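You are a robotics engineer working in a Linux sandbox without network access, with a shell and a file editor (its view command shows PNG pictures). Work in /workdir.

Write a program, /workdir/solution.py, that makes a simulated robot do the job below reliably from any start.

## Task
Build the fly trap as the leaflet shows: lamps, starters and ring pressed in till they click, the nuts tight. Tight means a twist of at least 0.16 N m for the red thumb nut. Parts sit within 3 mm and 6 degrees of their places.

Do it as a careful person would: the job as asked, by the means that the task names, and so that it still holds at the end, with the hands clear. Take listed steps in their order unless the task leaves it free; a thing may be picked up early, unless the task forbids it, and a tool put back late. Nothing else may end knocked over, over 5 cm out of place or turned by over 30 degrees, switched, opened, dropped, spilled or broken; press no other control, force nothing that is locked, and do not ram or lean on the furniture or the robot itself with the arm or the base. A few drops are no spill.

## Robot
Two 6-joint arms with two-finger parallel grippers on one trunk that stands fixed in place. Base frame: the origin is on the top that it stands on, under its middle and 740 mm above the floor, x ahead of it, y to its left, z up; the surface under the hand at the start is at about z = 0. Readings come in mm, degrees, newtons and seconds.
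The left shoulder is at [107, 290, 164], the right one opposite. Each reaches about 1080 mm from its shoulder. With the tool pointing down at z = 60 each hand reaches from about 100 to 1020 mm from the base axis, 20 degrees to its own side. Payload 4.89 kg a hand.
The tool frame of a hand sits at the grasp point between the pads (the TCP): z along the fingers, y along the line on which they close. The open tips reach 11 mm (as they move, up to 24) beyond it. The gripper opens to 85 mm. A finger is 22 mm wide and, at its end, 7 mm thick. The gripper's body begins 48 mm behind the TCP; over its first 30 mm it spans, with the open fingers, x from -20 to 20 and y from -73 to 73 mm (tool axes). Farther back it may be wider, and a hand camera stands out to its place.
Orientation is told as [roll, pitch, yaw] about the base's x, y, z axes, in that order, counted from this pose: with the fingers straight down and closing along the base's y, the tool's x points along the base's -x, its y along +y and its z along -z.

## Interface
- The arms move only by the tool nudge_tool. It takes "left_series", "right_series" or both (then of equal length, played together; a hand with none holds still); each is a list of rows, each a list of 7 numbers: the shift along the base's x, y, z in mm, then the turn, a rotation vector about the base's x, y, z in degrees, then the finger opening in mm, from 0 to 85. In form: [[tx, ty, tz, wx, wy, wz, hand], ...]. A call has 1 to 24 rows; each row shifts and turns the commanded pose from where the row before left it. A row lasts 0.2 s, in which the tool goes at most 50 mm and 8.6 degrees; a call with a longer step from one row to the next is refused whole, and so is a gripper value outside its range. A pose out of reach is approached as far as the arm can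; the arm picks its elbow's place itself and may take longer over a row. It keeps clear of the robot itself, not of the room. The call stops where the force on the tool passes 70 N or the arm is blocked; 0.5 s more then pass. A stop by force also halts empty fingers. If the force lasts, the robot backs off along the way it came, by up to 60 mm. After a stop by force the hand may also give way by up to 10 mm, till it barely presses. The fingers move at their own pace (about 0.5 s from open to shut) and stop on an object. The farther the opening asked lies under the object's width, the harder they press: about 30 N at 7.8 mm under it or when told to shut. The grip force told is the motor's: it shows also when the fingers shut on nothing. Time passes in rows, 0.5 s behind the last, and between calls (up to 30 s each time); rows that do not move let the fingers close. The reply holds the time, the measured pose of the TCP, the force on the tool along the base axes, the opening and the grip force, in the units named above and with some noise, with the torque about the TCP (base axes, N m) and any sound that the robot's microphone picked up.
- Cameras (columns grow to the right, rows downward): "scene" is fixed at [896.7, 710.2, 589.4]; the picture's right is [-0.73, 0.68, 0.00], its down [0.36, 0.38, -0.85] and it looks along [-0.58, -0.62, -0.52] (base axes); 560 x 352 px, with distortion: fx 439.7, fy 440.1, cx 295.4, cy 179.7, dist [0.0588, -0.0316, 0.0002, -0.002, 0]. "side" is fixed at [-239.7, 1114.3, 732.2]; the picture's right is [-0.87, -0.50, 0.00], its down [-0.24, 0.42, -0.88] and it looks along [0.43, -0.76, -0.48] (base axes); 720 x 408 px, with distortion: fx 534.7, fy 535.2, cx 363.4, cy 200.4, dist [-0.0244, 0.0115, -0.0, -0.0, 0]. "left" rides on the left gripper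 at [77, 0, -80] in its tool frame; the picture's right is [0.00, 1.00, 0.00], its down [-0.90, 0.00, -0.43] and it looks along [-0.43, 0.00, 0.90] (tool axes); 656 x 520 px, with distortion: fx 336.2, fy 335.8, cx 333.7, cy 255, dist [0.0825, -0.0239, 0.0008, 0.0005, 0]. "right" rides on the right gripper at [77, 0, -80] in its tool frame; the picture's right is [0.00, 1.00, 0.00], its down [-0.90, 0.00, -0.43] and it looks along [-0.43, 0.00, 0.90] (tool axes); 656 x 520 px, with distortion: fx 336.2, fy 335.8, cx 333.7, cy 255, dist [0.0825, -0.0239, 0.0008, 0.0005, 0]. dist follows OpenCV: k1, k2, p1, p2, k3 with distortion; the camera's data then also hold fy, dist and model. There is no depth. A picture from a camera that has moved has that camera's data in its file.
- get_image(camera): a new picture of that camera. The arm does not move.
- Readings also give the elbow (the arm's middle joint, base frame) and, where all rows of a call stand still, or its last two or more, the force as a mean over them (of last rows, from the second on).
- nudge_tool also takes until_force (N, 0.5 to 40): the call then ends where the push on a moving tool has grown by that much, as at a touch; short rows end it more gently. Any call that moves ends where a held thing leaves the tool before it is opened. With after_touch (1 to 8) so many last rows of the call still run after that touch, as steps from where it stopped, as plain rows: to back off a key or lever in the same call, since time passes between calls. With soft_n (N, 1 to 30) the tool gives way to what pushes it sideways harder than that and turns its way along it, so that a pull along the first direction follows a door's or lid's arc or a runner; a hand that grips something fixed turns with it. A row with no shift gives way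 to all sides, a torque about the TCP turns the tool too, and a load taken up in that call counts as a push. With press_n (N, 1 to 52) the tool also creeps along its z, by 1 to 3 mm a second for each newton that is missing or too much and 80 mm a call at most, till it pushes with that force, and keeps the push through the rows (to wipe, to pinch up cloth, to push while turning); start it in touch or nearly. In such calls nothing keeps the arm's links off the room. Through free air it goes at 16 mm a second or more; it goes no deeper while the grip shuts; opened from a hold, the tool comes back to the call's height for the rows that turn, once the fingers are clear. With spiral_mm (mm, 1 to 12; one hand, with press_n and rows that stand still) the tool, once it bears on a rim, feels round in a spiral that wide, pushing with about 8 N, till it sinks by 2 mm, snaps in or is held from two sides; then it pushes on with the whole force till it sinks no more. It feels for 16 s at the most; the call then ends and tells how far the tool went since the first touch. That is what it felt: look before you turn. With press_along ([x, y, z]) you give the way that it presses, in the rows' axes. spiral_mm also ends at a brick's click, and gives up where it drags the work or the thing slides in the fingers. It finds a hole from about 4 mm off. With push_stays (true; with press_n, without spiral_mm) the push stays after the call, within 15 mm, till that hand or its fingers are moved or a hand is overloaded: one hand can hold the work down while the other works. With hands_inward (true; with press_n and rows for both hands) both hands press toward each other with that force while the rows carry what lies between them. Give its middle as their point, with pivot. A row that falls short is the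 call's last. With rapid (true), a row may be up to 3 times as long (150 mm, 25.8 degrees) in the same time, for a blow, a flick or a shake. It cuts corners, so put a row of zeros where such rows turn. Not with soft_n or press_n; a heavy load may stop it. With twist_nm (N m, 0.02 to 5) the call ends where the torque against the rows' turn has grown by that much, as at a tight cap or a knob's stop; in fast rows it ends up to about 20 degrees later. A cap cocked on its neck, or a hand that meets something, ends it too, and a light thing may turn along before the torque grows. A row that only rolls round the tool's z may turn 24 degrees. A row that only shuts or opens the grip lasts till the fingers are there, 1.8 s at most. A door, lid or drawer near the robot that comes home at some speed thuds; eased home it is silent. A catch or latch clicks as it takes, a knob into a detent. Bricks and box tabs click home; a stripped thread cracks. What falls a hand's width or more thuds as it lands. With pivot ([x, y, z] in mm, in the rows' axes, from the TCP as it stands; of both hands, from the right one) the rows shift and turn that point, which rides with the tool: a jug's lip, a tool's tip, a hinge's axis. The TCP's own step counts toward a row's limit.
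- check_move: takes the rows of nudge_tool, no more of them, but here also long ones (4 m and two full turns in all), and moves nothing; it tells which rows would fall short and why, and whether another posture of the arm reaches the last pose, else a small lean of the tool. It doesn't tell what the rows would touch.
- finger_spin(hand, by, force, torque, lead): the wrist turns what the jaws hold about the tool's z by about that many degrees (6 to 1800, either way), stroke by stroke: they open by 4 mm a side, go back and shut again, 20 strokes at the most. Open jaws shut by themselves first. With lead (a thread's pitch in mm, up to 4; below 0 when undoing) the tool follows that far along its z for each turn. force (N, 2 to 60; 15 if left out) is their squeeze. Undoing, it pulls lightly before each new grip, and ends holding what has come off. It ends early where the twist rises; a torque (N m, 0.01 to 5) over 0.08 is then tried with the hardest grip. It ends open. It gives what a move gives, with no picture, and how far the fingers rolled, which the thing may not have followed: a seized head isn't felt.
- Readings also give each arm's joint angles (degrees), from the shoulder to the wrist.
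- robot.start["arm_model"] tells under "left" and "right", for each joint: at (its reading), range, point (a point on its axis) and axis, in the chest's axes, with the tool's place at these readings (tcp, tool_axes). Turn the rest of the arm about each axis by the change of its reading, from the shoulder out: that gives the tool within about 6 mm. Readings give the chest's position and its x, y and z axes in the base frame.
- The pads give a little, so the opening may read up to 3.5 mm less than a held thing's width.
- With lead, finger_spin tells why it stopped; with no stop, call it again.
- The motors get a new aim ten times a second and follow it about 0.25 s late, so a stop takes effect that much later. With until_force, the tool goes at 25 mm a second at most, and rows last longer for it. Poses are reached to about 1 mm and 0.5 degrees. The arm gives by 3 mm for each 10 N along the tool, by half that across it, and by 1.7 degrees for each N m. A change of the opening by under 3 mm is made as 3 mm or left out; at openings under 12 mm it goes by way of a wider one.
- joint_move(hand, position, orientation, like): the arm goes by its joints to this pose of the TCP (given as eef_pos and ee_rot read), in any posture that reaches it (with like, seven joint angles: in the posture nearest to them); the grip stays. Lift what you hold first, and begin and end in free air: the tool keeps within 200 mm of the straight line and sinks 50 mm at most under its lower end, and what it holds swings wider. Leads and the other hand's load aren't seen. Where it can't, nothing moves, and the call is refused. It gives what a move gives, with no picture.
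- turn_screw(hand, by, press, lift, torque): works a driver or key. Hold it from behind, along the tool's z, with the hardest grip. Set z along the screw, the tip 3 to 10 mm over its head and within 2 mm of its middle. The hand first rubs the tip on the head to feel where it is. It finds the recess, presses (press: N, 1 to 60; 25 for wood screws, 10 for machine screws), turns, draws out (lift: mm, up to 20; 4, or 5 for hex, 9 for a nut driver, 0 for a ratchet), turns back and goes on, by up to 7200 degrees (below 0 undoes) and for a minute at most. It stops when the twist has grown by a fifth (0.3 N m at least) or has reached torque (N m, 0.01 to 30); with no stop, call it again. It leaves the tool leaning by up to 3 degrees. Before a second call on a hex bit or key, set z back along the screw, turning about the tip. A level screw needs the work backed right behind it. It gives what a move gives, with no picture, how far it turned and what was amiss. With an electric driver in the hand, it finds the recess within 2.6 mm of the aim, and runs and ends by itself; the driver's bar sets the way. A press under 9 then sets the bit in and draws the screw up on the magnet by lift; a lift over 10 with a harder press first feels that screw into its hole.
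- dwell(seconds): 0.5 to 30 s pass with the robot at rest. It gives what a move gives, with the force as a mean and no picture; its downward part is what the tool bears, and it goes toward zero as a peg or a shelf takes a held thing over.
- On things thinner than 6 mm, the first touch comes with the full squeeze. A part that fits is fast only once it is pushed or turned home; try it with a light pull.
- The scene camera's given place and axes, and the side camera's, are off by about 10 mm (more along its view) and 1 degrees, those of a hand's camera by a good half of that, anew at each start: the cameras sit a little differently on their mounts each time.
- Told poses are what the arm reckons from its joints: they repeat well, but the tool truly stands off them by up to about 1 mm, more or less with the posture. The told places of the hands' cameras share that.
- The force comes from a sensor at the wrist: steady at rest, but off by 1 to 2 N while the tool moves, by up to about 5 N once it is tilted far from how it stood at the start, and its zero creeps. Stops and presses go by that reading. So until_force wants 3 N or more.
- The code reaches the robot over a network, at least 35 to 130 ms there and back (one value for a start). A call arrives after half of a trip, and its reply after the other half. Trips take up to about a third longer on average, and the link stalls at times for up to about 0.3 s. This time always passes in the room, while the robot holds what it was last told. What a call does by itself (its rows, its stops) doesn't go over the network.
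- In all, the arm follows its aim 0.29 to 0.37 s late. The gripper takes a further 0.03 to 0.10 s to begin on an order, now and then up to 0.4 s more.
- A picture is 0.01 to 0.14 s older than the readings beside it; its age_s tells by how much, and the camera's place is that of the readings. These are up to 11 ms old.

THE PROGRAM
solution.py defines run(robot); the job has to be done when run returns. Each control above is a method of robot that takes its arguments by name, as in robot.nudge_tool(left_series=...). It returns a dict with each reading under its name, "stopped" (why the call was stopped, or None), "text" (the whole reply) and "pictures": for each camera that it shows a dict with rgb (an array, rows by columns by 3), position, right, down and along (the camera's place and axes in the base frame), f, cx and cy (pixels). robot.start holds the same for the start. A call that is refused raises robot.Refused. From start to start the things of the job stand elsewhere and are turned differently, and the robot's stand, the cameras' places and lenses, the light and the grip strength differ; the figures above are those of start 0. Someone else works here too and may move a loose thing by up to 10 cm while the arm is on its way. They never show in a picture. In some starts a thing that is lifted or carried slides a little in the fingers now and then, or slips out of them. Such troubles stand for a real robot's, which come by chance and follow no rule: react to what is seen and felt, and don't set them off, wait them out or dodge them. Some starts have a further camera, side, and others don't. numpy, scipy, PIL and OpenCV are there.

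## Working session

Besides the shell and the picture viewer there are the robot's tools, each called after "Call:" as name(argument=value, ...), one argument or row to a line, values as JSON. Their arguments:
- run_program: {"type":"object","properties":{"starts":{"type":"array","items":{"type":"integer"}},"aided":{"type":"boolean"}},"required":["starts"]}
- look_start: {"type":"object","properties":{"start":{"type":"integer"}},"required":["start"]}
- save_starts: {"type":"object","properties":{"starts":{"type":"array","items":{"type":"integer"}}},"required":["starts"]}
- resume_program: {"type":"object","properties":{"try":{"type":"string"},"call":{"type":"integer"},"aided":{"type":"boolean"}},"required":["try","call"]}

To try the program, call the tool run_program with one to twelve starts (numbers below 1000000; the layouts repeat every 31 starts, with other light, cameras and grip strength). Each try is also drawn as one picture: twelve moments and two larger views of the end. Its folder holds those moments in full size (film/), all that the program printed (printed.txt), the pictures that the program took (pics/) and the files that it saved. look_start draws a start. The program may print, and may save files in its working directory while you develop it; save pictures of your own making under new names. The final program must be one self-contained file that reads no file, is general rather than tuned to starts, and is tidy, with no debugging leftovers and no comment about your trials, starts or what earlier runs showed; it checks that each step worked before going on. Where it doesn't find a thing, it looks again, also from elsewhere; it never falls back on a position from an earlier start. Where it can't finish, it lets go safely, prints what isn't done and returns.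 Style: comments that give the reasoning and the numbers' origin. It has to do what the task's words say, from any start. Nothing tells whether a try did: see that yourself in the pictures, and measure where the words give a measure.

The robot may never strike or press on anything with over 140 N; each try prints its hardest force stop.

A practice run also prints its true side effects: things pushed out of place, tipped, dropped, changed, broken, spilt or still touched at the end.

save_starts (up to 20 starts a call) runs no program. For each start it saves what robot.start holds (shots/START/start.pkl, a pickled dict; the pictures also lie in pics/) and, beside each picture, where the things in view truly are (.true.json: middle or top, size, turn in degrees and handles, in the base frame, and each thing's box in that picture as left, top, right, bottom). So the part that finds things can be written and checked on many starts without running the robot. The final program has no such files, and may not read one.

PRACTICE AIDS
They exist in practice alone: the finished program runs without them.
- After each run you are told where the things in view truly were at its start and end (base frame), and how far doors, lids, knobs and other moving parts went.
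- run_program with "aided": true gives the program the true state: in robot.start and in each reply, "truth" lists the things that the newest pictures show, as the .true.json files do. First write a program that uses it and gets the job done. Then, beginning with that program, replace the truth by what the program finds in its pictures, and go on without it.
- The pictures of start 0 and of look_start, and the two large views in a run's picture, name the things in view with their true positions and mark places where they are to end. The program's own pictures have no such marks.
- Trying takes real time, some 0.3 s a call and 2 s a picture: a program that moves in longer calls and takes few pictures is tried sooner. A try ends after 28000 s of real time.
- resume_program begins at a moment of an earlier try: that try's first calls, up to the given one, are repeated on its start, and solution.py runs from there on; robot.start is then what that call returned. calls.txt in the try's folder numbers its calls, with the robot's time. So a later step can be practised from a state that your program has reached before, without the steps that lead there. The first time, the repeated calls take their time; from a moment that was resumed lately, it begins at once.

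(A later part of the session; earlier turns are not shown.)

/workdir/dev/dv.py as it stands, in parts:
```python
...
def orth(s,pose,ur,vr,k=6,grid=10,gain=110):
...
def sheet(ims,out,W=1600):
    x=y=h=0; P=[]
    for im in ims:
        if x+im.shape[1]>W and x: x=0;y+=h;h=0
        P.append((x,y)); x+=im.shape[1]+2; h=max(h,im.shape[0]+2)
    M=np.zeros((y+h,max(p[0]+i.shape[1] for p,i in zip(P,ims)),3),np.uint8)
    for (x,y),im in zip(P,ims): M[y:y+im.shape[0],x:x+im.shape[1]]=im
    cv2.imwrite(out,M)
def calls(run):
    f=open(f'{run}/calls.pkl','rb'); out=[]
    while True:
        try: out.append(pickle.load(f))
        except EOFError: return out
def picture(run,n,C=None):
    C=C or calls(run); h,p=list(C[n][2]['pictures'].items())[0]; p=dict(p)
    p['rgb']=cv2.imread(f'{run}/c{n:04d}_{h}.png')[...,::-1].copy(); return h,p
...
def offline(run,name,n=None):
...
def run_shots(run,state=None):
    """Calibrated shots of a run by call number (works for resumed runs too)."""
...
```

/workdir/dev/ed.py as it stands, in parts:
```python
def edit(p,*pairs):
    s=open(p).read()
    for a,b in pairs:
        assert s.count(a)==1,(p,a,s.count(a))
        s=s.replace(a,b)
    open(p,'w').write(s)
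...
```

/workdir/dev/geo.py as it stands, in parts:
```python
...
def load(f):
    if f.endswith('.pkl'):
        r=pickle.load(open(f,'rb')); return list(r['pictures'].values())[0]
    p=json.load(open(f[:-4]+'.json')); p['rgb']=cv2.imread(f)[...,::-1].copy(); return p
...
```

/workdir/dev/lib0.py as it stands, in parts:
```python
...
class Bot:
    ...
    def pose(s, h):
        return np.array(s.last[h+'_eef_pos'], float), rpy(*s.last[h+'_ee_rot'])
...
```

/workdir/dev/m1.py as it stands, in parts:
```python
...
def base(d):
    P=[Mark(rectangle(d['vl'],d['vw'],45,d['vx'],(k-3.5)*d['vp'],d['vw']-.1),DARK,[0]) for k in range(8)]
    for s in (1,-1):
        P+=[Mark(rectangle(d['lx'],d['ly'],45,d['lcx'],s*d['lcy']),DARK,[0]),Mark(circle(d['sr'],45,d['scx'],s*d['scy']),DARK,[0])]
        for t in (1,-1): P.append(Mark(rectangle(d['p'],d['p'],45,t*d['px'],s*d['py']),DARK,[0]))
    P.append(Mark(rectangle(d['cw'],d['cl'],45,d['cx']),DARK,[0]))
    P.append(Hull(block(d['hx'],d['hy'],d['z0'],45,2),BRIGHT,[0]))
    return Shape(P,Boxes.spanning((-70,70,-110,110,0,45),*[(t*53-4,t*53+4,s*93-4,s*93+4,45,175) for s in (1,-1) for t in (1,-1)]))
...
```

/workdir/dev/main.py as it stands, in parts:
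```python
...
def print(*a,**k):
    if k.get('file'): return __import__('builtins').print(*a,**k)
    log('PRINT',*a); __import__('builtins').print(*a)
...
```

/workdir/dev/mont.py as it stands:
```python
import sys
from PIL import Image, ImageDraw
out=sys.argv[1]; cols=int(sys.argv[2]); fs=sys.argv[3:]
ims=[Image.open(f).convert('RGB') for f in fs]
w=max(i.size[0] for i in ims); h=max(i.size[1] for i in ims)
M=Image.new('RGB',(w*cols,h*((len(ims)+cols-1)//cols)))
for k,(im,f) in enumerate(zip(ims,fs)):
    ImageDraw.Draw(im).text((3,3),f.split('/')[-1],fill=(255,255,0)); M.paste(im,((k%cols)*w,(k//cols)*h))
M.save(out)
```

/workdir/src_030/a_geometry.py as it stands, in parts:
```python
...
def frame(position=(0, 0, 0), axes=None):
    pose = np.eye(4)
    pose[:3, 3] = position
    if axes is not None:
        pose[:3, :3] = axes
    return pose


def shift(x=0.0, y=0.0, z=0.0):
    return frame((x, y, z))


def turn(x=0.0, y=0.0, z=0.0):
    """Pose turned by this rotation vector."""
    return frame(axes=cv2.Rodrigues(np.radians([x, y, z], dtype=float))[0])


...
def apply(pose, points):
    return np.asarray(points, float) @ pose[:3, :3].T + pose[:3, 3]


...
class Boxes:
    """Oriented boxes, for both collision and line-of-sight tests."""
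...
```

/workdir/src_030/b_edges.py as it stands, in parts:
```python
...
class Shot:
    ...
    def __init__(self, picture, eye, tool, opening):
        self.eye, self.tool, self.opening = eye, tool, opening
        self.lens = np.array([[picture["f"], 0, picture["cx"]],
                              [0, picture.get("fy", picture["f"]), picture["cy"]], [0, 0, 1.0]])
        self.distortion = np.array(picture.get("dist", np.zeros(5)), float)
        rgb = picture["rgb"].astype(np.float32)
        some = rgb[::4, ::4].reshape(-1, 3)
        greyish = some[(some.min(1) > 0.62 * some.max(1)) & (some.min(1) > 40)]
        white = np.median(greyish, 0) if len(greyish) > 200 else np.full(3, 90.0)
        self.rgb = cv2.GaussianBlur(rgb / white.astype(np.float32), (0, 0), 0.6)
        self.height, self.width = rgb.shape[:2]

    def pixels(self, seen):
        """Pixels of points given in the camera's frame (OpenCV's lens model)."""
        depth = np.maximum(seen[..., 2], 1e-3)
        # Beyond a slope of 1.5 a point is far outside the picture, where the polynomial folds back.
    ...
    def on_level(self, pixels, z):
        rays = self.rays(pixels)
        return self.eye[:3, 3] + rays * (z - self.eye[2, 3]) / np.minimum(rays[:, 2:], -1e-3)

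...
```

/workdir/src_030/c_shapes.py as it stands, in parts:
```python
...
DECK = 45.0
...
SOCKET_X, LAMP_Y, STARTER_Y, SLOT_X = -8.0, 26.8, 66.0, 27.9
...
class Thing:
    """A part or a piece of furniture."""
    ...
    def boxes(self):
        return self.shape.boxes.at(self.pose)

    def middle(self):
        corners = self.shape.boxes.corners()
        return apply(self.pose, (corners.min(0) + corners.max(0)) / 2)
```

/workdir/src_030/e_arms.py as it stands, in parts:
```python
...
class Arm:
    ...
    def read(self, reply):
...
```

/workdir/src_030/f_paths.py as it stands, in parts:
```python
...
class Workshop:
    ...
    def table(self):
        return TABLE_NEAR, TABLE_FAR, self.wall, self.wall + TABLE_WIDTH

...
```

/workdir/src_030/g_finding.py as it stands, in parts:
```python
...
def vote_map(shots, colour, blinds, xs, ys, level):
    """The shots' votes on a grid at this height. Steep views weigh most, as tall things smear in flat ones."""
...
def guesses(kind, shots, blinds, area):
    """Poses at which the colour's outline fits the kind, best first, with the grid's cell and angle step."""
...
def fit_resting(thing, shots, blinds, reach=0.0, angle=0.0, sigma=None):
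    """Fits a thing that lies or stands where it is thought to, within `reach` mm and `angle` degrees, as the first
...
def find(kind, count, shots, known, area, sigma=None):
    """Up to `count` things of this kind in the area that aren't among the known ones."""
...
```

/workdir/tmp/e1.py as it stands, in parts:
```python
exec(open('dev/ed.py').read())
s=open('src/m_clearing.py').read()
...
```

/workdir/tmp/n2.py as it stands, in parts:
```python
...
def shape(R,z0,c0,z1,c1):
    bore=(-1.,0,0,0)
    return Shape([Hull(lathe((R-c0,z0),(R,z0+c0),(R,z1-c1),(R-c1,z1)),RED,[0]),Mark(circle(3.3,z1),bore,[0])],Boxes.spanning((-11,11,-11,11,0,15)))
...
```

View /tmp/m.png

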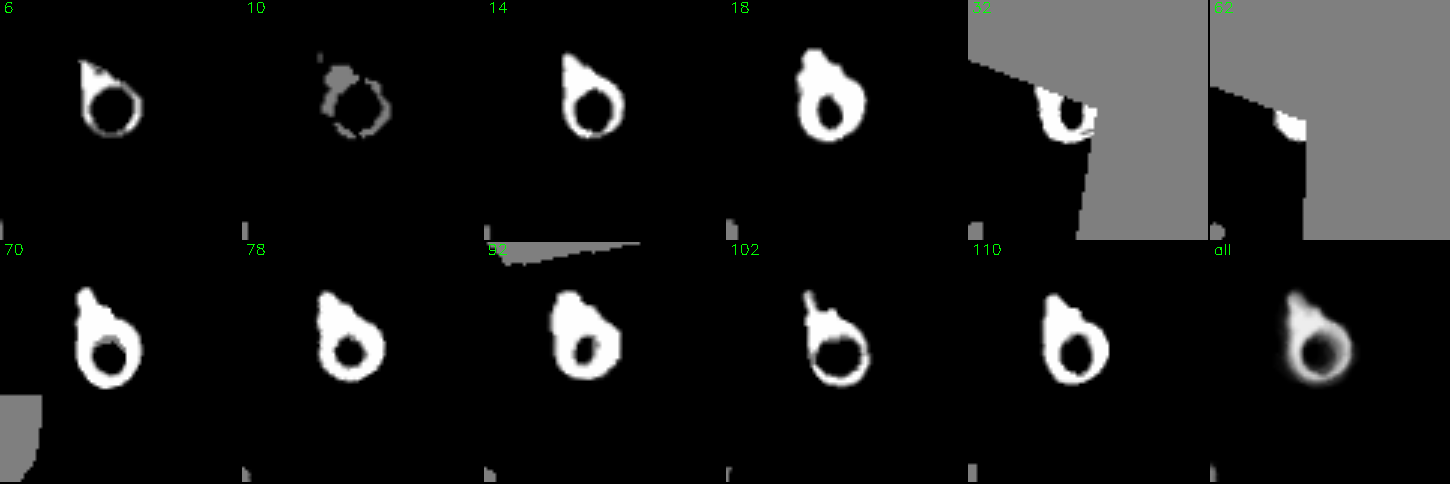

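```bash
cd /workdir && cat dev/ed.py && cat > /tmp/e.py <<'E'
exec(open('dev/ed.py').read())
edit('src/b_edges.py',('''        rgb = picture["rgb"].astype(np.float32)
        some = rgb[::4, ::4].reshape(-1, 3)
        greyish = some[(some.min(1) > 0.62 * some.max(1)) & (some.min(1) > 40)]
        white = np.median(greyish, 0) if len(greyish) > 200 else np.full(3, 90.0)
        self.rgb = cv2.GaussianBlur(rgb / white.astype(np.float32), (0, 0), 0.6)
        self.height, self.width = rgb.shape[:2]
''','''        rgb = picture["rgb"].astype(np.float32)
        self.height, self.width = rgb.shape[:2]
        pixels = np.mgrid[:self.width:4, :self.height:4].reshape(2, -1).T
        some, spots = rgb[pixels[:, 1], pixels[:, 0]], self.on_level(pixels, 0)
        greyish = (some.min(1) > 0.62 * some.max(1)) & (some.min(1) > 40)
        # The floor is grey too, so the room between the arms and ahead of them is preferred, where there is table.
        on_table = greyish & (abs(spots[:, :2] - (350, 0)) < (400, 550)).all(1)
        white = next((np.median(some[these], 0) for these in (on_table, greyish) if these.sum() > 400), 90)
        self.rgb = cv2.GaussianBlur(rgb / np.float32(white), (0, 0), 0.6)
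'''))
E
python /tmp/e.py; cat > /tmp/t.py <<'E'
exec(open('dev/dv.py').read())
for run in sys.argv[1:]:
    S=run_shots(run); shop=offline(run,'before0'); st=pickle.load(open(f'runs/{run}/state_before0.pkl','rb'))
    shots=[S[n] for n in S.numbers if n<=st['n']]
    known=[t for t in shop.things if t.kind!='ring']; blinds=sum((t.boxes() for t in known),Boxes())
    G=guesses('ring',shots,blinds,shop.table())
    W=[]
    for s in shots:
        raw=cv2.imread(f'runs/{run}/c{s.n:04d}_{s.side}.png')[...,::-1].astype(np.float32); some=raw[::4,::4].reshape(-1,3); g=some[(some.min(1)>0.62*some.max(1))&(some.min(1)>40)]
        W.append(np.median(g,0)[1]/(raw.mean((0,1))/s.rgb.mean((0,1)))[1])
    print(run,[(round(float(g[0]),2),g[1][:2,3].round().tolist()) for g in G[:3]],[t.pose[:2,3].round() for t in shop.things if t.kind=='ring'],'old/new white',round(min(W),2),round(max(W),2))
E
nproc; for s in 42 33 35 39 12 14 15 31 32 34 36 37; do echo 030_start$s; done | xargs -P 6 -n 1 python /tmp/t.py
```

```text
def edit(p,*pairs):
    s=open(p).read()
    for a,b in pairs:
        assert s.count(a)==1,(p,a,s.count(a))
        s=s.replace(a,b)
    open(p,'w').write(s)
def between(p,a,b=None):
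    s=open(p).read(); i=s.index(a); return s[i:s.index(b,i)] if b else s[i:]
2
030_start12 [(0.85, [207.0, 187.0]), (0.66, [194.0, 131.0]), (0.61, [-48.0, -16.0])] [array([204., 187.])] old/new white 0.98 1.02
030_start39 [(0.91, [314.0, 506.0]), (0.67, [-48.0, -32.0]), (0.65, [-3.0, -24.0])] [array([312., 508.])] old/new white 0.99 1.02
030_start14 [(0.81, [185.0, 265.0]), (0.65, [-50.0, -27.0]), (0.62, [-10.0, -25.0])] [array([181., 265.])] old/new white 0.99 1.04
030_start33 [(0.85, [203.0, 462.0]), (0.63, [319.0, 236.0]), (0.63, [-1.0, -23.0])] [array([202., 466.])] old/new white 1.0 1.04
030_start42 [(0.88, [194.0, 178.0]), (0.64, [-14.0, -51.0]), (0.63, [254.0, 178.0])] [array([194., 180.])] old/new white 0.93 1.01
030_start35 [(0.85, [193.0, 436.0]), (0.7, [605.0, 695.0]), (0.7, [592.0, 695.0])] [array([189., 439.])] old/new white 0.97 1.03
030_start15 [(0.91, [203.0, 348.0]), (0.66, [148.0, 370.0]), (0.65, [142.0, 353.0])] [array([199., 351.])] old/new white 0.96 1.04
030_start31 [(1.03, [86.0, 242.0]), (0.72, [134.0, 202.0]), (0.68, [642.0, 646.0])] [array([ 84., 248.])] old/new white 0.98 1.01
030_start36 [(0.85, [226.0, 151.0]), (0.63, [574.0, 495.0]), (0.63, [620.0, 495.0])] [array([223., 154.])] old/new white 0.57 1.02
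030_start34 [(0.79, [368.0, 399.0]), (0.63, [-50.0, -14.0]), (0.61, [-23.0, -50.0])] [array([368., 403.])] old/new white 0.95 1.01
030_start37 [(0.85, [339.0, 410.0]), (0.64, [-23.0, -48.0]), (0.63, [-48.0, -22.0])] [array([340., 409.])] old/new white 0.96 1.01
030_start32 [(0.66, [226.0, 368.0]), (0.66, [226.0, 368.0]), (0.57, [385.0, 254.0])] [] old/new white 0.59 1.02
```

```bash
cd /workdir && cat > /tmp/t.py <<'E'
exec(open('dev/dv.py').read())
run='030_start32'
S=run_shots(run); shop=offline(run,'before0')
shots=[S[n] for n in S.numbers if n<=116]
known=shop.things; blinds=sum((t.boxes() for t in known),Boxes())
xs,ys=np.arange(200,320,1.5),np.arange(330,450,1.5)
ims=[]
for s in shots+[None]:
    v=vote_map([s] if s else shots,'dark',blinds,xs,ys,8)
    if abs(v).max()>0: 
        im=cv2.resize(((v+1)*127).astype(np.uint8),None,fx=3,fy=3); im=np.dstack([im]*3); cv2.putText(im,str(s.n if s else 'all'),(3,12),0,0.5,(0,255,0)); ims.append(im)
ims+=[np.clip(S[n].rgb*110,0,255).astype(np.uint8)[...,::-1] for n in (10,102)]
sheet(ims,'/tmp/m.png',1500)
print([t.pose for t in find('ring',1,shots,known,shop.table())])
E
python /tmp/t.py
```

```text
[array([[ -0.17,  -0.48,   0.86, 224.55],
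       [ -0.1 ,   0.88,   0.47, 369.86],
       [ -0.98,  -0.  ,  -0.2 ,  12.39],
       [  0.  ,   0.  ,   0.  ,   1.  ]])]
```

View /tmp/m.png

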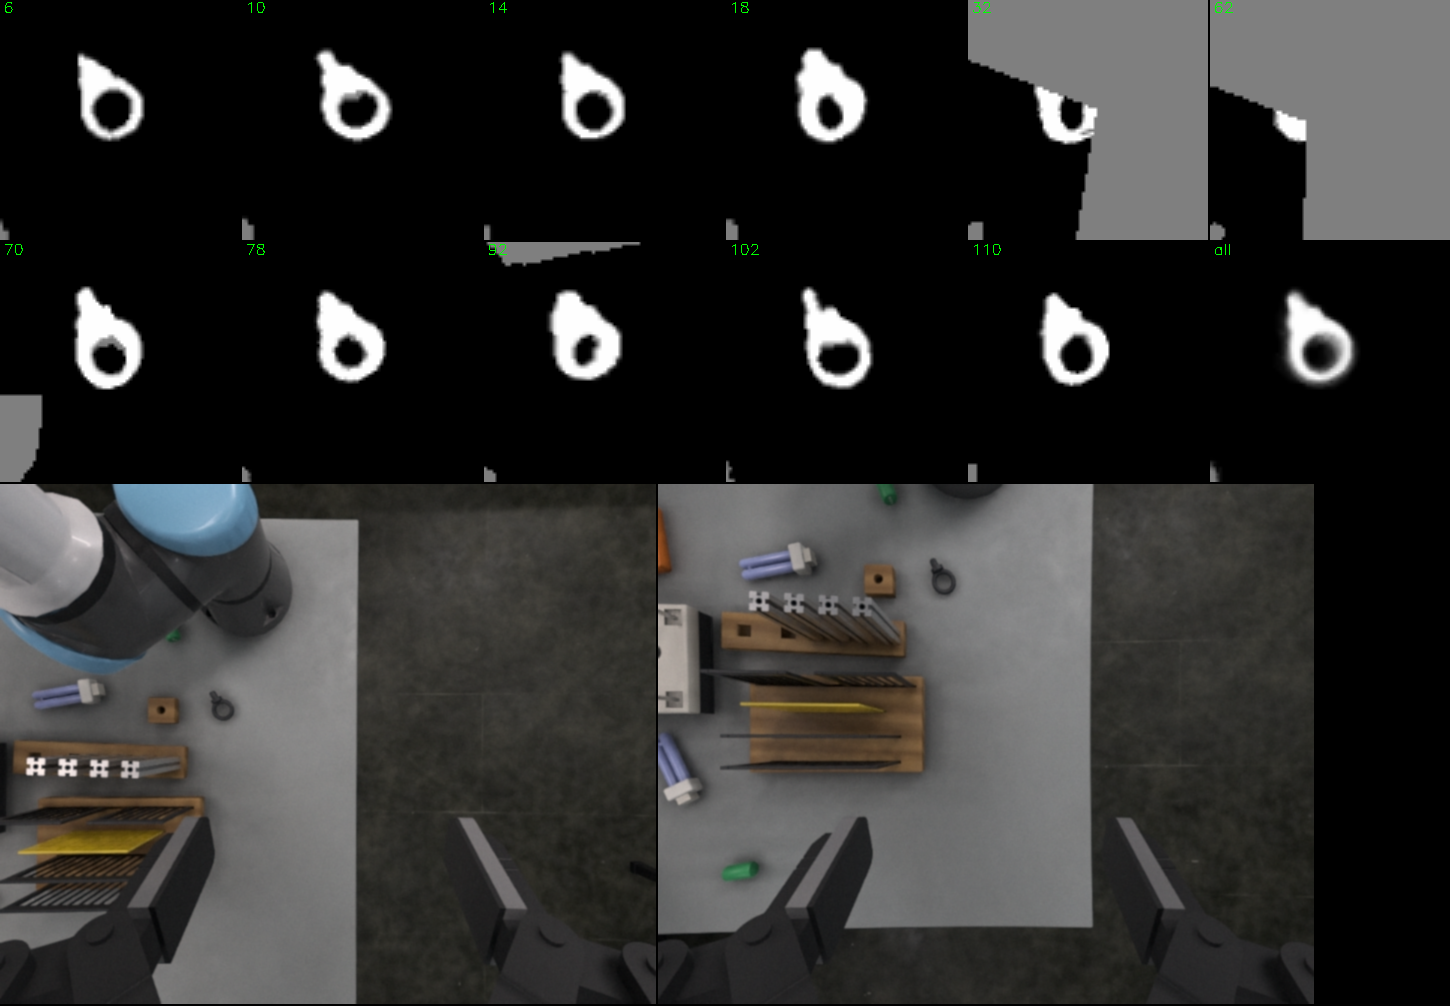

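```bash
cd /workdir && awk '/SEAT 5 card/{f=1} f' runs/030_start39/log.txt | grep -v "STATE\|heard\|twist" | head -48 | cut -c1-200; echo; grep -H "slipped out" runs/*/log.txt | cut -c1-150
```

```text
[397 593s c44] SEAT 5 card build_in real 1112
[403 603s c44]     fit_resting < look_again [403] [0.92] 51 [ 0.78  0.7   0.03  0.    0.01 -0.17] 10
[403 603s c44]     fit_resting < look_again [403] [0.99] 127 [ 0.35  0.55 -0.05  0.01 -0.04  0.1 ] 34
[407 611s c44]   picked left 2.8 cost 0.0 F [-0.3  0.  -0.5]
[412 626s c45]   hover left watched True [28.67  0.75 78.66  0.13 -0.13  0.11]
[416 629s c45]     fit_trap < place_trap [414] [0.94] 613 [ 0.22 -0.47  0.15  0.08  0.02  0.01] 281
[416 629s c45]     fit_trap < sight [416] [0.96] 483 [ 1.15  0.14  1.02  0.05 -0.12  0.02] 241
[416 629s c45]     fit_held < measure_grip [414, 416] [0.63 0.83] 311 [-1.41 -0.12  0.99  0.01  0.16 -0.01] 39
[421 634s c46]     fit_trap < place_trap [419] [0.94] 468 [ 0.01 -0.18 -0.03 -0.03  0.01  0.  ] 225
[421 634s c46]     fit_trap < sight [421] [0.92] 461 [ 1.17  0.29  1.04  0.08 -0.14  0.01] 203
[421 634s c46]     fit_held < measure_grip [419, 421] [0.98 0.94] 304 [-0.28 -0.02 -0.09  0.02 -0.01  0.05] 61
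[424 642s c46]    stop on way to -5: out 0.6 [28.03 -0.09 33.56 -0.16 -0.16 -0.06] F [-0.4 -0.1  1.2]
[430 647s c47]     fit_trap < place_trap [428] [0.83] 622 [ 0.02 -0.13  0.1   0.11  0.04 -0.01] 246
[430 647s c47]     fit_trap < sight [430] [0.9] 405 [ 1.15  0.37  0.94 -0.01 -0.16  0.01] 169
[430 647s c47]     fit_resting < look_at_seat [428, 430] [0.   0.82] 309 [-1.14 -0.71  0.67  0.72 -0.62 -2.48] -15
[430 647s c47]     fit_resting < look_at_seat [428, 430] [0.   0.42] 316 [-1.26 -0.07 -0.    1.05  0.06 -0.06] -48
[430 647s c47]     fit_resting < look_at_seat [428, 430] [0.  0.4] 325 [-1.27 -0.15 -0.01  1.04 -0.01 -0.09] -51
[430 647s c47] build_in:2327 / put_in:2053 / wrapper:2518 / look_at_seat:2032
[430 647s c47] PRINT card: the card does not sit in its place
[435 653s c47]     fit_resting < look_again [435] [0.9] 83 [0.58 0.14 0.   0.   0.   0.48] 10
[435 653s c47]     fit_resting < look_again [435] [0.] 31 [0. 0. 0. 0. 0. 0.] -8
[435 653s c47]     fit_resting < look_again [435] [0.] 31 [0. 0. 0. 0. 0. 0.] -8
[439 658s c47]     fit_resting < look_again [439] [1.] 69 [ 0.72 -1.16  0.    0.   -0.   -0.23] 12
[439 658s c47]     fit_resting < look_again [439] [0.] 38 [0. 0. 0. 0. 0. 0.] -10
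[439 658s c47]     fit_resting < look_again [439] [0.] 38 [0. 0. 0. 0. 0. 0.] -10
[443 665s c47]     fit_resting < look_again [443] [0.9] 71 [-0.22  2.51 -0.01  0.    0.   -0.1 ] 10
[443 665s c47]     fit_resting < look_again [443] [0.] 24 [0. 0. 0. 0. 0. 0.] -6
[443 665s c47]     fit_resting < look_again [443] [0.] 24 [0. 0. 0. 0. 0. 0.] -6
[447 670s c48]     fit_resting < look_again [447] [0.99] 121 [-1.78 -2.52  0.07 -0.   -0.   -0.03] 29
[447 670s c48]     fit_resting < look_again [447] [0.] 34 [0. 0. 0. 0. 0. 0.] -8
[447 670s c48]     fit_resting < look_again [447] [0.] 34 [0. 0. 0. 0. 0. 0.] -8
[451 677s c48]     fit_resting < look_again [451] [1.] 8 [ 0.92  3.43  0.   -0.    0.    0.54] 2
[451 677s c48]     fit_resting < look_again [451] [0.] 0 [0. 0. 0. 0. 0. 0.] 0
[451 677s c48]     fit_resting < look_again [451] [0.] 0 [0. 0. 0. 0. 0. 0.] 0
[455 681s c48]     fit_resting < look_again [455] [0.92] 53 [ 0.87  1.93 -0.   -0.01  0.01  0.14] 9
[455 681s c48]     fit_resting < look_again [455] [0.] 42 [0. 0. 0. 0. 0. 0.] -10
[455 681s c48]     fit_resting < look_again [455] [0.] 42 [0. 0. 0. 0. 0. 0.] -10
[459 685s c49]     fit_resting < look_again [459] [0.] 0 [0. 0. 0. 0. 0. 0.] 0
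[459 685s c49]     fit_resting < look_again [459] [0.] 0 [0. 0. 0. 0. 0. 0.] 0
[459 685s c49]     fit_resting < look_again [459] [0.] 0 [0. 0. 0. 0. 0. 0.] 0
[463 689s c49]     fit_resting < look_again [463] [0.99] 121 [-0.49 -1.81 -0.07 -0.02  0.   -0.1 ] 27
[463 689s c49]     fit_resting < look_again [463] [0.] 55 [0. 0. 0. 0. 0. 0.] -14
[463 689s c49]     fit_resting < look_again [463] [0.] 55 [0. 0. 0. 0. 0. 0.] -14
[467 693s c49]     fit_resting < look_again [467] [0.96] 48 [ 2.84  2.2   0.    0.   -0.   -0.16] 6
[467 693s c49]     fit_resting < look_again [467] [0.] 24 [0. 0. 0. 0. 0. 0.] -6
[467 693s c49]     fit_resting < look_again [467] [0.] 24 [0. 0. 0. 0. 0. 0.] -6
[473 701s c49]     fit_resting < look_again [473] [0.] 0 [0. 0. 0. 0. 0. 0.] 0
[473 701s c49]     fit_resting < look_again [473] [0.] 0 [0. 0. 0. 0. 0. 0.] 0

runs/024_start4/log.txt:[132 225s c18] PRINT lamp: the lamp slipped out of the fingers
runs/026_start1/log.txt:[784 1156s c69] PRINT nut: the nut slipped out of the fingers
runs/026_start11/log.txt:[894 1374s c82] PRINT roof: the roof slipped out of the fingers
runs/026_start2/log.txt:[890 1332s c80] PRINT ring: the ring slipped out of the fingers
runs/026_start4/log.txt:[486 729s c46] PRINT wide grille: the wide grille slipped out of the fingers
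runs/026_start8/log.txt:[99 125s c14] PRINT tray: the tray slipped out of the fingers
runs/026_start8/log.txt:[487 716s c41] PRINT post: the post slipped out of the fingers
runs/030_start15/log.txt:[544 852s c59] PRINT wide grille: the wide grille slipped out of the fingers
runs/030_start36/log.txt:[629 966s c66] PRINT narrow grille: the narrow grille slipped out of the fingers
runs/030_start37/log.txt:[645 1003s c67] PRINT narrow grille: the narrow grille slipped out of the fingers
runs/030_start37/log.txt:[846 1641s c89] PRINT nut: the nut slipped out of the fingers
```

```bash
cd /workdir && python dev/mont.py /tmp/m.png 2 runs/030_start39/c0428_left.png runs/030_start39/c0430_right.png; for r in 026_start4 030_start15 030_start36 030_start37 026_start8 026_start11 026_start2; do echo == $r; grep -v "fit_\|STATE\|stop on\|heard\|twist" runs/$r/log.txt | grep -B4 -A4 "PRINT.*slipped out" | cut -c1-170; done
```

```text
== 026_start4
[477 714s c46]   seat out 0.2
[477 714s c46] SEAT 10 wide grille build_in real 1216
[486 729s c46]   > left nudge_tool ['stopped in row 6 (left hand): the held thing left the tool; the comman']
[486 729s c46] build_in:2222 / take:2183 / wrapper:2415 / pick:1607 / glide:804 / follow:797 / nudge:787
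[486 729s c46] PRINT wide grille: the wide grille slipped out of the fingers
[491 735s c46]   found wide grille [536.97 333.35  59.24] [0. 0. 1.]
[499 747s c46]   picked left 4.0 cost 0.0 F [ 0.3  0.2 -0.6]
[506 763s c46]   hover left watched True [ 52.94   0.91 174.66   0.13  -0.27 179.78]
[525 790s c49]   seat out -0.3
== 030_start15
[534 836s c59] SEAT 11 wide grille build_in real 1623
[542 850s c59]   picked left 3.9 cost 0.0 F [-0.5  0.6 -0.6]
[544 852s c59]   > left nudge_tool ['stopped in row 5 (left hand): the held thing left the tool; the comman']
[544 852s c59] build_in:2327 / put_in:2038 / wrapper:2518 / hover:1911 / travel:1080 / go:1056 / follow:800 / nudge:790
[544 852s c59] PRINT wide grille: the wide grille slipped out of the fingers
[550 861s c59]   found wide grille [590.32 249.02  58.98] [-0.  0.  1.]
[555 868s c59] build_in:2324 / take:2282 / wrapper:2518 / pick:1655
[555 868s c59] PRINT wide grille: the wide grille is not where it was
[560 875s c60]   found wide grille [590.29 248.98  59.09] [-0.  0.  1.]
== 030_start36
[621 952s c66]   seat out -0.4
[621 952s c66] SEAT 12 narrow grille build_in real 1724
[629 966s c66]   > left nudge_tool ['stopped in row 7 (left hand): the held thing left the tool; the comman']
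[629 966s c66] build_in:2324 / take:2282 / wrapper:2518 / pick:1662 / glide:807 / follow:800 / nudge:790
[629 966s c66] PRINT narrow grille: the narrow grille slipped out of the fingers
[635 975s c66]   found narrow grille [446.21 237.28  59.81] [0. 0. 1.]
[644 988s c66]   picked left 4.1 cost 0.0 F [-0.7 -0.3 -1. ]
[650 998s c66]   hover left watched True [ -0.14  93.63 187.11  -0.    -0.04 -90.07]
[669 1026s c69]   seat out -0.3
== 030_start37
[636 986s c66]   seat out -0.7
[636 986s c66] SEAT 12 narrow grille build_in real 1871
[645 1003s c67]   > left nudge_tool ['stopped in row 7 (left hand): the held thing left the tool; the comman']
[645 1003s c67] build_in:2324 / take:2282 / wrapper:2518 / pick:1662 / glide:807 / follow:800 / nudge:790
[645 1003s c67] PRINT narrow grille: the narrow grille slipped out of the fingers
[651 1011s c67]   found narrow grille [519.19 300.71  60.28] [-0.  0.  1.]
[660 1024s c67]   picked left 4.0 cost 0.0 F [-0.5 -1.   0.2]
[667 1038s c68]   hover left watched True [ -1.14  92.77 186.61   0.13   0.21  89.99]
[686 1066s c71]   seat out -0.3
--
[834 1620s c88]   seat out 0.3
[834 1620s c88] SEAT 17 nut build_in real 3517
[844 1637s c89]   picked left 23.1 cost 1.0 F [-1.  -0.3  0.9]
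[846 1641s c89] build_in:2327 / put_in:2038 / wrapper:2518 / hover:1911 / travel:1080 / go:1056 / follow:800 / nudge:790
[846 1641s c89] PRINT nut: the nut slipped out of the fingers
[853 1652s c89]   found nut [ 163.65 -401.11   11.6 ] [-1.  0. -0.]
[864 1669s c90]   picked left 23.1 cost 1.0 F [-0.7  0.9  0.8]
[869 1680s c90]   hover left watched True [-52.81  93.26 203.24   0.09  -0.28 -60.3 ]
[888 1763s c91]   > left finger_spin ['fingers rolled: 1060.0', 'strokes: 7', 1060.0, np.float64(-0.03), np.float64(191.0)]
== 026_start8
[86 104s c13]   set down right [215.2 191.8  77. ]
[97 123s c14]   picked left 14.0 cost 0.0 F [ 0.   0.5 -0.4]
[99 125s c14]   > left nudge_tool ['stopped in row 6 (left hand): the held thing left the tool; the comman']
[99 125s c14] build_in:2225 / put_in:1975 / wrapper:2415 / hover:1849 / travel:1068 / go:1048 / follow:797 / nudge:787
[99 125s c14] PRINT tray: the tray slipped out of the fingers
[106 135s c14]   found tray [161.48  34.98  10.07] [0. 0. 1.]
[114 146s c14]   picked right 14.0 cost 0.0 F [ 1.3  0.5 -0.7]
[119 157s c14]   hover right watched True [-119.78   -0.21   27.64    0.1     0.02   -0.23]
[138 181s c16]   seat out 1.1
--
[479 703s c40]   seat out 0.2
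[479 703s c40] SEAT 9 post build_in real 1087
[487 716s c41]   > left nudge_tool ['stopped in row 6 (left hand): the held thing left the tool; the comman']
[487 716s c41] build_in:2222 / take:2183 / wrapper:2415 / pick:1607 / glide:804 / follow:797 / nudge:787
[487 716s c41] PRINT post: the post slipped out of the fingers
[493 725s c41]   found post [345.83 455.3   72.05] [-0. -0.  1.]
[501 734s c41]   picked left 20.0 cost 0.0 F [ 0.7  0.1 -0.8]
[507 746s c41]   hover left watched True [-52.09 -92.68 191.8    0.1    0.08 -89.91]
[527 772s c42]   seat out 0.2
== 026_start11
[882 1355s c82] SEAT 14 roof build_in real 2083
[890 1370s c82]   picked right 43.9 cost 0.0 F [ 0.  -1.3 -1.9]
[894 1374s c82]   > right nudge_tool ['stopped in row 5 (right hand): the held thing left the tool; the comma']
[894 1374s c82] build_in:2225 / put_in:1975 / wrapper:2415 / hover:1849 / travel:1075 / go:1048 / follow:797 / nudge:787
[894 1374s c82] PRINT roof: the roof slipped out of the fingers
[899 1381s c82]   found roof [ 437.81 -294.36   11.43] [-0. -0.  1.]
[907 1394s c83]   picked right 43.9 cost 0.0 F [ 0.1 -1.  -1.8]
[911 1404s c83]   hover right watched True [  0.17  -0.12 191.82  -0.    -0.2   -0.18]
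[930 1426s c85]   seat out 0.0
== 026_start2
[864 1290s c78] PRINT ring: the ring is not where it was
[875 1306s c79]   found ring [156.54 452.14   7.4 ] [-0.98  0.   -0.2 ]
[889 1330s c80]   > left nudge_tool ['stopped in row 1 (left hand): the force on the tool passed its limit a']
[890 1332s c80] build_in:2222 / take:2191 / move_aside:2100 / wrapper:2415 / pick:1607 / glide:804 / follow:797 / nudge:787
[890 1332s c80] PRINT ring: the ring slipped out of the fingers
[890 1332s c80] PRINT Stopped: the ring did not go in within 8 tries. Not done: ring.
[894 1339s c80] END real 2167
```

View /tmp/m.png

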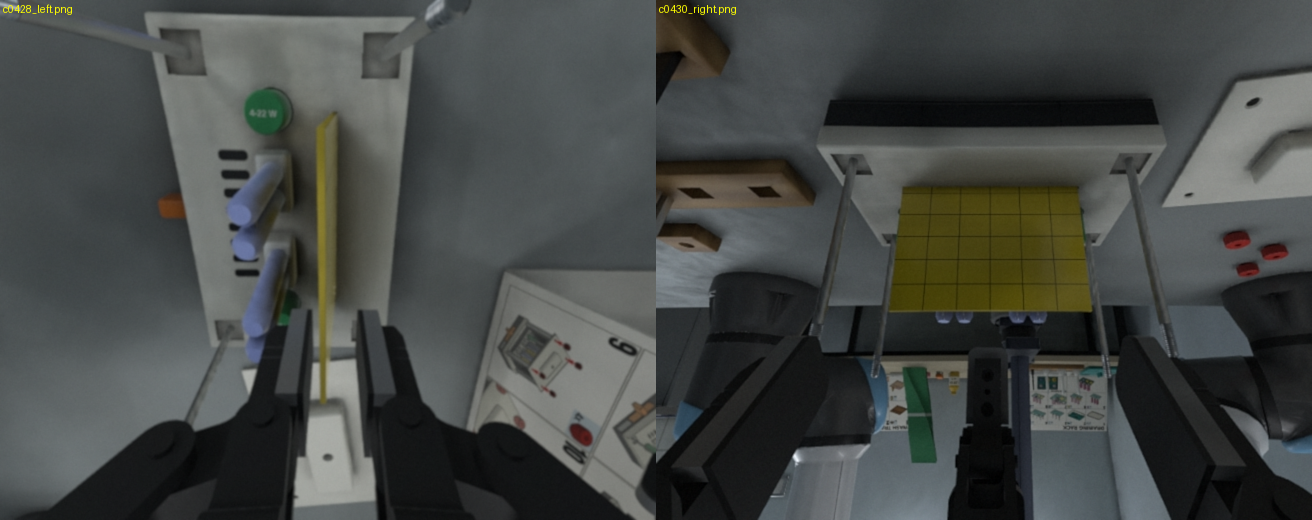

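```bash
cd /workdir && ls runs/030_start15 | grep -E "^c05[4-7]|^state_tr" | tr '\n' ' '; python dev/mont.py /tmp/m.png 2 runs/030_start15/c0550_*.png runs/030_start15/c0555_*.png runs/030_start15/c0560_*.png runs/030_start15/c0540_*.png 2>&1 | tail -1; cat > /tmp/t.py <<'E'
exec(open('dev/dv.py').read())
C=calls('runs/030_start15')
for n in (550,555,560):
    for t in C[n][2].get('truth',[]):
        if 'grille' in t['name']: print(n,{k:v for k,v in t.items() if 'box' not in k})
C=calls('runs/030_start39')
for t in C[430][2].get('truth',[]):
    if 'card' in t['name']: print({k:v for k,v in t.items() if 'box' not in k})
shop=offline('030_start39','trouble430'); print(apply(shop.base.pose,(SLOT_X,0,DECK-12+52.5)))
E
python /tmp/t.py; ls runs/030_start15/ | grep -v "^[cf][0-9]"
```

```text
c0550_left.png c0555_left.png c0560_left.png c0565_left.png c0570_left.png c0575_left.png state_trouble544.pkl state_trouble555.pkl state_trouble565.pkl state_trouble575.pkl state_trouble585.pkl state_trouble595.pkl state_trouble605.pkl state_trouble615.pkl state_trouble625.pkl FileNotFoundError: [Errno 2] No such file or directory: 'runs/030_start15/c0540_*.png'
550 {'name': 'wide grille', 'centre': [427.0, 48.0, 98.0], 'size': [172.0, 4.0, 106.0], 'yaw': -90.0, 'tilt': 0, 'foot_top_z': [45.0, 151.0]}
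550 {'name': 'narrow grille', 'centre': [488.0, 315.0, 59.0], 'size': [92.0, 4.0, 106.0], 'yaw': -93.0, 'tilt': 0, 'foot_top_z': [6.0, 112.0]}
550 {'name': 'wide grille', 'centre': [542.0, 250.0, 24.0], 'size': [172.0, 4.0, 106.0], 'yaw': -94.0, 'tilt': 90, 'foot_top_z': [22.0, 26.0]}
550 {'name': 'narrow grille', 'centre': [481.0, 193.0, 59.0], 'size': [92.0, 4.0, 106.0], 'yaw': -93.0, 'tilt': 0, 'foot_top_z': [6.0, 112.0]}
555 {'name': 'wide grille', 'centre': [427.0, 48.0, 98.0], 'size': [172.0, 4.0, 106.0], 'yaw': -90.0, 'tilt': 0, 'foot_top_z': [45.0, 151.0]}
555 {'name': 'narrow grille', 'centre': [488.0, 315.0, 59.0], 'size': [92.0, 4.0, 106.0], 'yaw': -93.0, 'tilt': 0, 'foot_top_z': [6.0, 112.0]}
555 {'name': 'wide grille', 'centre': [542.0, 250.0, 24.0], 'size': [172.0, 4.0, 106.0], 'yaw': -94.0, 'tilt': 90, 'foot_top_z': [22.0, 26.0]}
555 {'name': 'narrow grille', 'centre': [481.0, 193.0, 59.0], 'size': [92.0, 4.0, 106.0], 'yaw': -93.0, 'tilt': 0, 'foot_top_z': [6.0, 112.0]}
560 {'name': 'wide grille', 'centre': [427.0, 48.0, 98.0], 'size': [172.0, 4.0, 106.0], 'yaw': -90.0, 'tilt': 0, 'foot_top_z': [45.0, 151.0]}
560 {'name': 'narrow grille', 'centre': [488.0, 315.0, 59.0], 'size': [92.0, 4.0, 106.0], 'yaw': -93.0, 'tilt': 0, 'foot_top_z': [6.0, 112.0]}
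560 {'name': 'wide grille', 'centre': [542.0, 250.0, 24.0], 'size': [172.0, 4.0, 106.0], 'yaw': -94.0, 'tilt': 90, 'foot_top_z': [22.0, 26.0]}
560 {'name': 'narrow grille', 'centre': [481.0, 193.0, 59.0], 'size': [92.0, 4.0, 106.0], 'yaw': -93.0, 'tilt': 0, 'foot_top_z': [6.0, 112.0]}
{'name': 'yellow trap card', 'centre': [400.0, 51.0, 86.0], 'size': [130.0, 3.0, 105.0], 'yaw': -90.0, 'tilt': 3, 'foot_top_z': [33.0, 138.0]}
[402.2   49.35  84.51]
calls.pkl
calls.txt
film
film.png
log.txt
pics
printed.txt
shots.pkl
solution.py
state_before0.pkl
state_before1.pkl
state_before10.pkl
state_before11.pkl
state_before2.pkl
state_before3.pkl
state_before4.pkl
state_before5.pkl
state_before6.pkl
state_before7.pkl
state_before8.pkl
state_before9.pkl
state_trouble544.pkl
state_trouble555.pkl
state_trouble565.pkl
state_trouble575.pkl
state_trouble585.pkl
state_trouble595.pkl
state_trouble605.pkl
state_trouble615.pkl
state_trouble625.pkl
```

```bash
cd /workdir && python dev/mont.py /tmp/m.png 2 runs/030_start15/c0550_*.png runs/030_start15/c0555_*.png; sed -n '540,556p' runs/030_start15/calls.txt | cut -c1-150
```

```text
540 846.8 s nudge_tool
541 848.0 s nudge_tool
542 850.5 s nudge_tool
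543 850.8 s check_move
544 852.3 s nudge_tool
545 854.5 s nudge_tool
546 856.1 s nudge_tool
547 856.3 s check_move
548 859.7 s nudge_tool
549 860.8 s nudge_tool
550 860.9 s get_image
551 862.5 s nudge_tool
552 862.6 s check_move
553 866.7 s nudge_tool
554 867.9 s nudge_tool
555 868.0 s get_image
556 869.7 s nudge_tool
```

View /tmp/m.png

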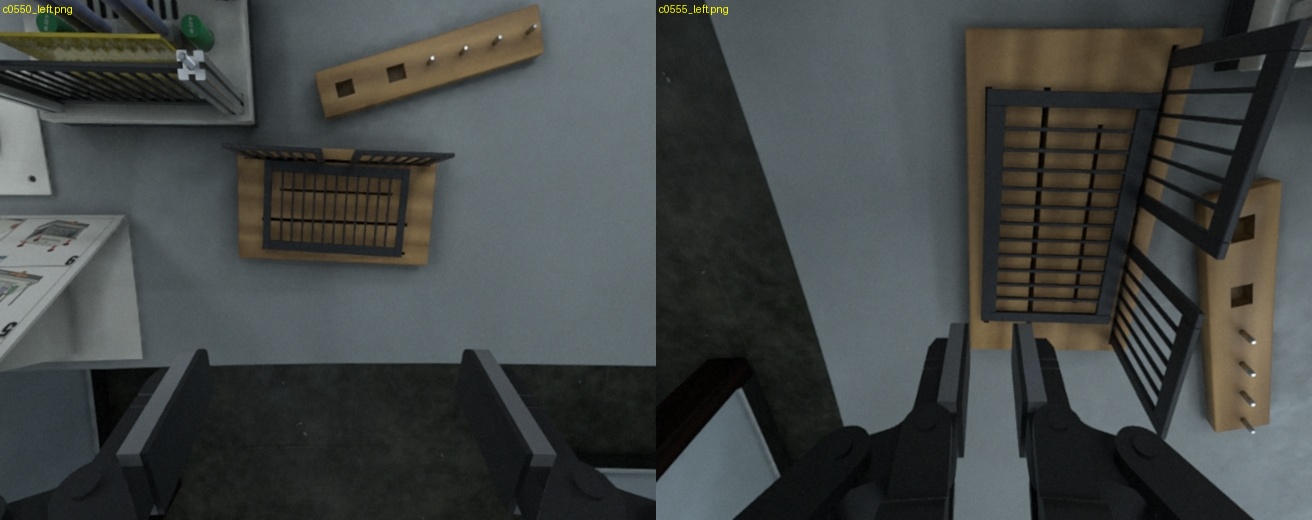

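```bash
cd /workdir && cat > /tmp/t.py <<'E'
exec(open('dev/dv.py').read())
run='030_start15'
S=run_shots(run); shop=offline(run,'trouble555')
g=Thing('wide grille',shift(542,250,24)@turn(z=-4)@turn(y=90)@shift(z=-53))
print([ (t.kind,t.pose[:3,3]) for t in shop.things if 'grille' in t.kind])
bl=sum((t.boxes() for t in shop.things if t.kind!='wide grille'),Boxes())
f=fit_resting(g,[S[555],S[550]],bl,5,4); print(f.shares,f.count,f.values,g.middle())
# face plane
plane=g.pose@frame((-2,0,0),np.column_stack([Y,Z,X]))
a=orth(S[555],plane,(-95,95),(-8,114),k=7)
cv2.imwrite('/tmp/m.png',a); print(g.pose.tolist())
E
python /tmp/t.py
```

```text
[('narrow grille', array([486.55, 314.16,   6.1 ])), ('narrow grille', array([480.49, 192.31,   5.95])), ('wide grille', array([426.88,  50.14,  44.18])), ('wide grille', array([591.3 , 248.84,   5.94]))]
[np.float64(0.6772151898734177), np.float64(0.8145695364238411)] 309 [-0.9  -0.15 -0.47 -0.06  0.   -0.04 -0.53  0.21 -0.45] [541.1  249.85  23.53]
[[-3.7562260902308795e-05, 0.07041025731659832, 0.9975181172558656, 488.23079144283264], [-0.001012616524184554, 0.9975176038576471, -0.07041025920896035, 253.58589884497894], [-0.999999486598294, -0.0010127480972333598, 3.3829573540167464e-05, 23.53217790917886], [0.0, 0.0, 0.0, 1.0]]
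```

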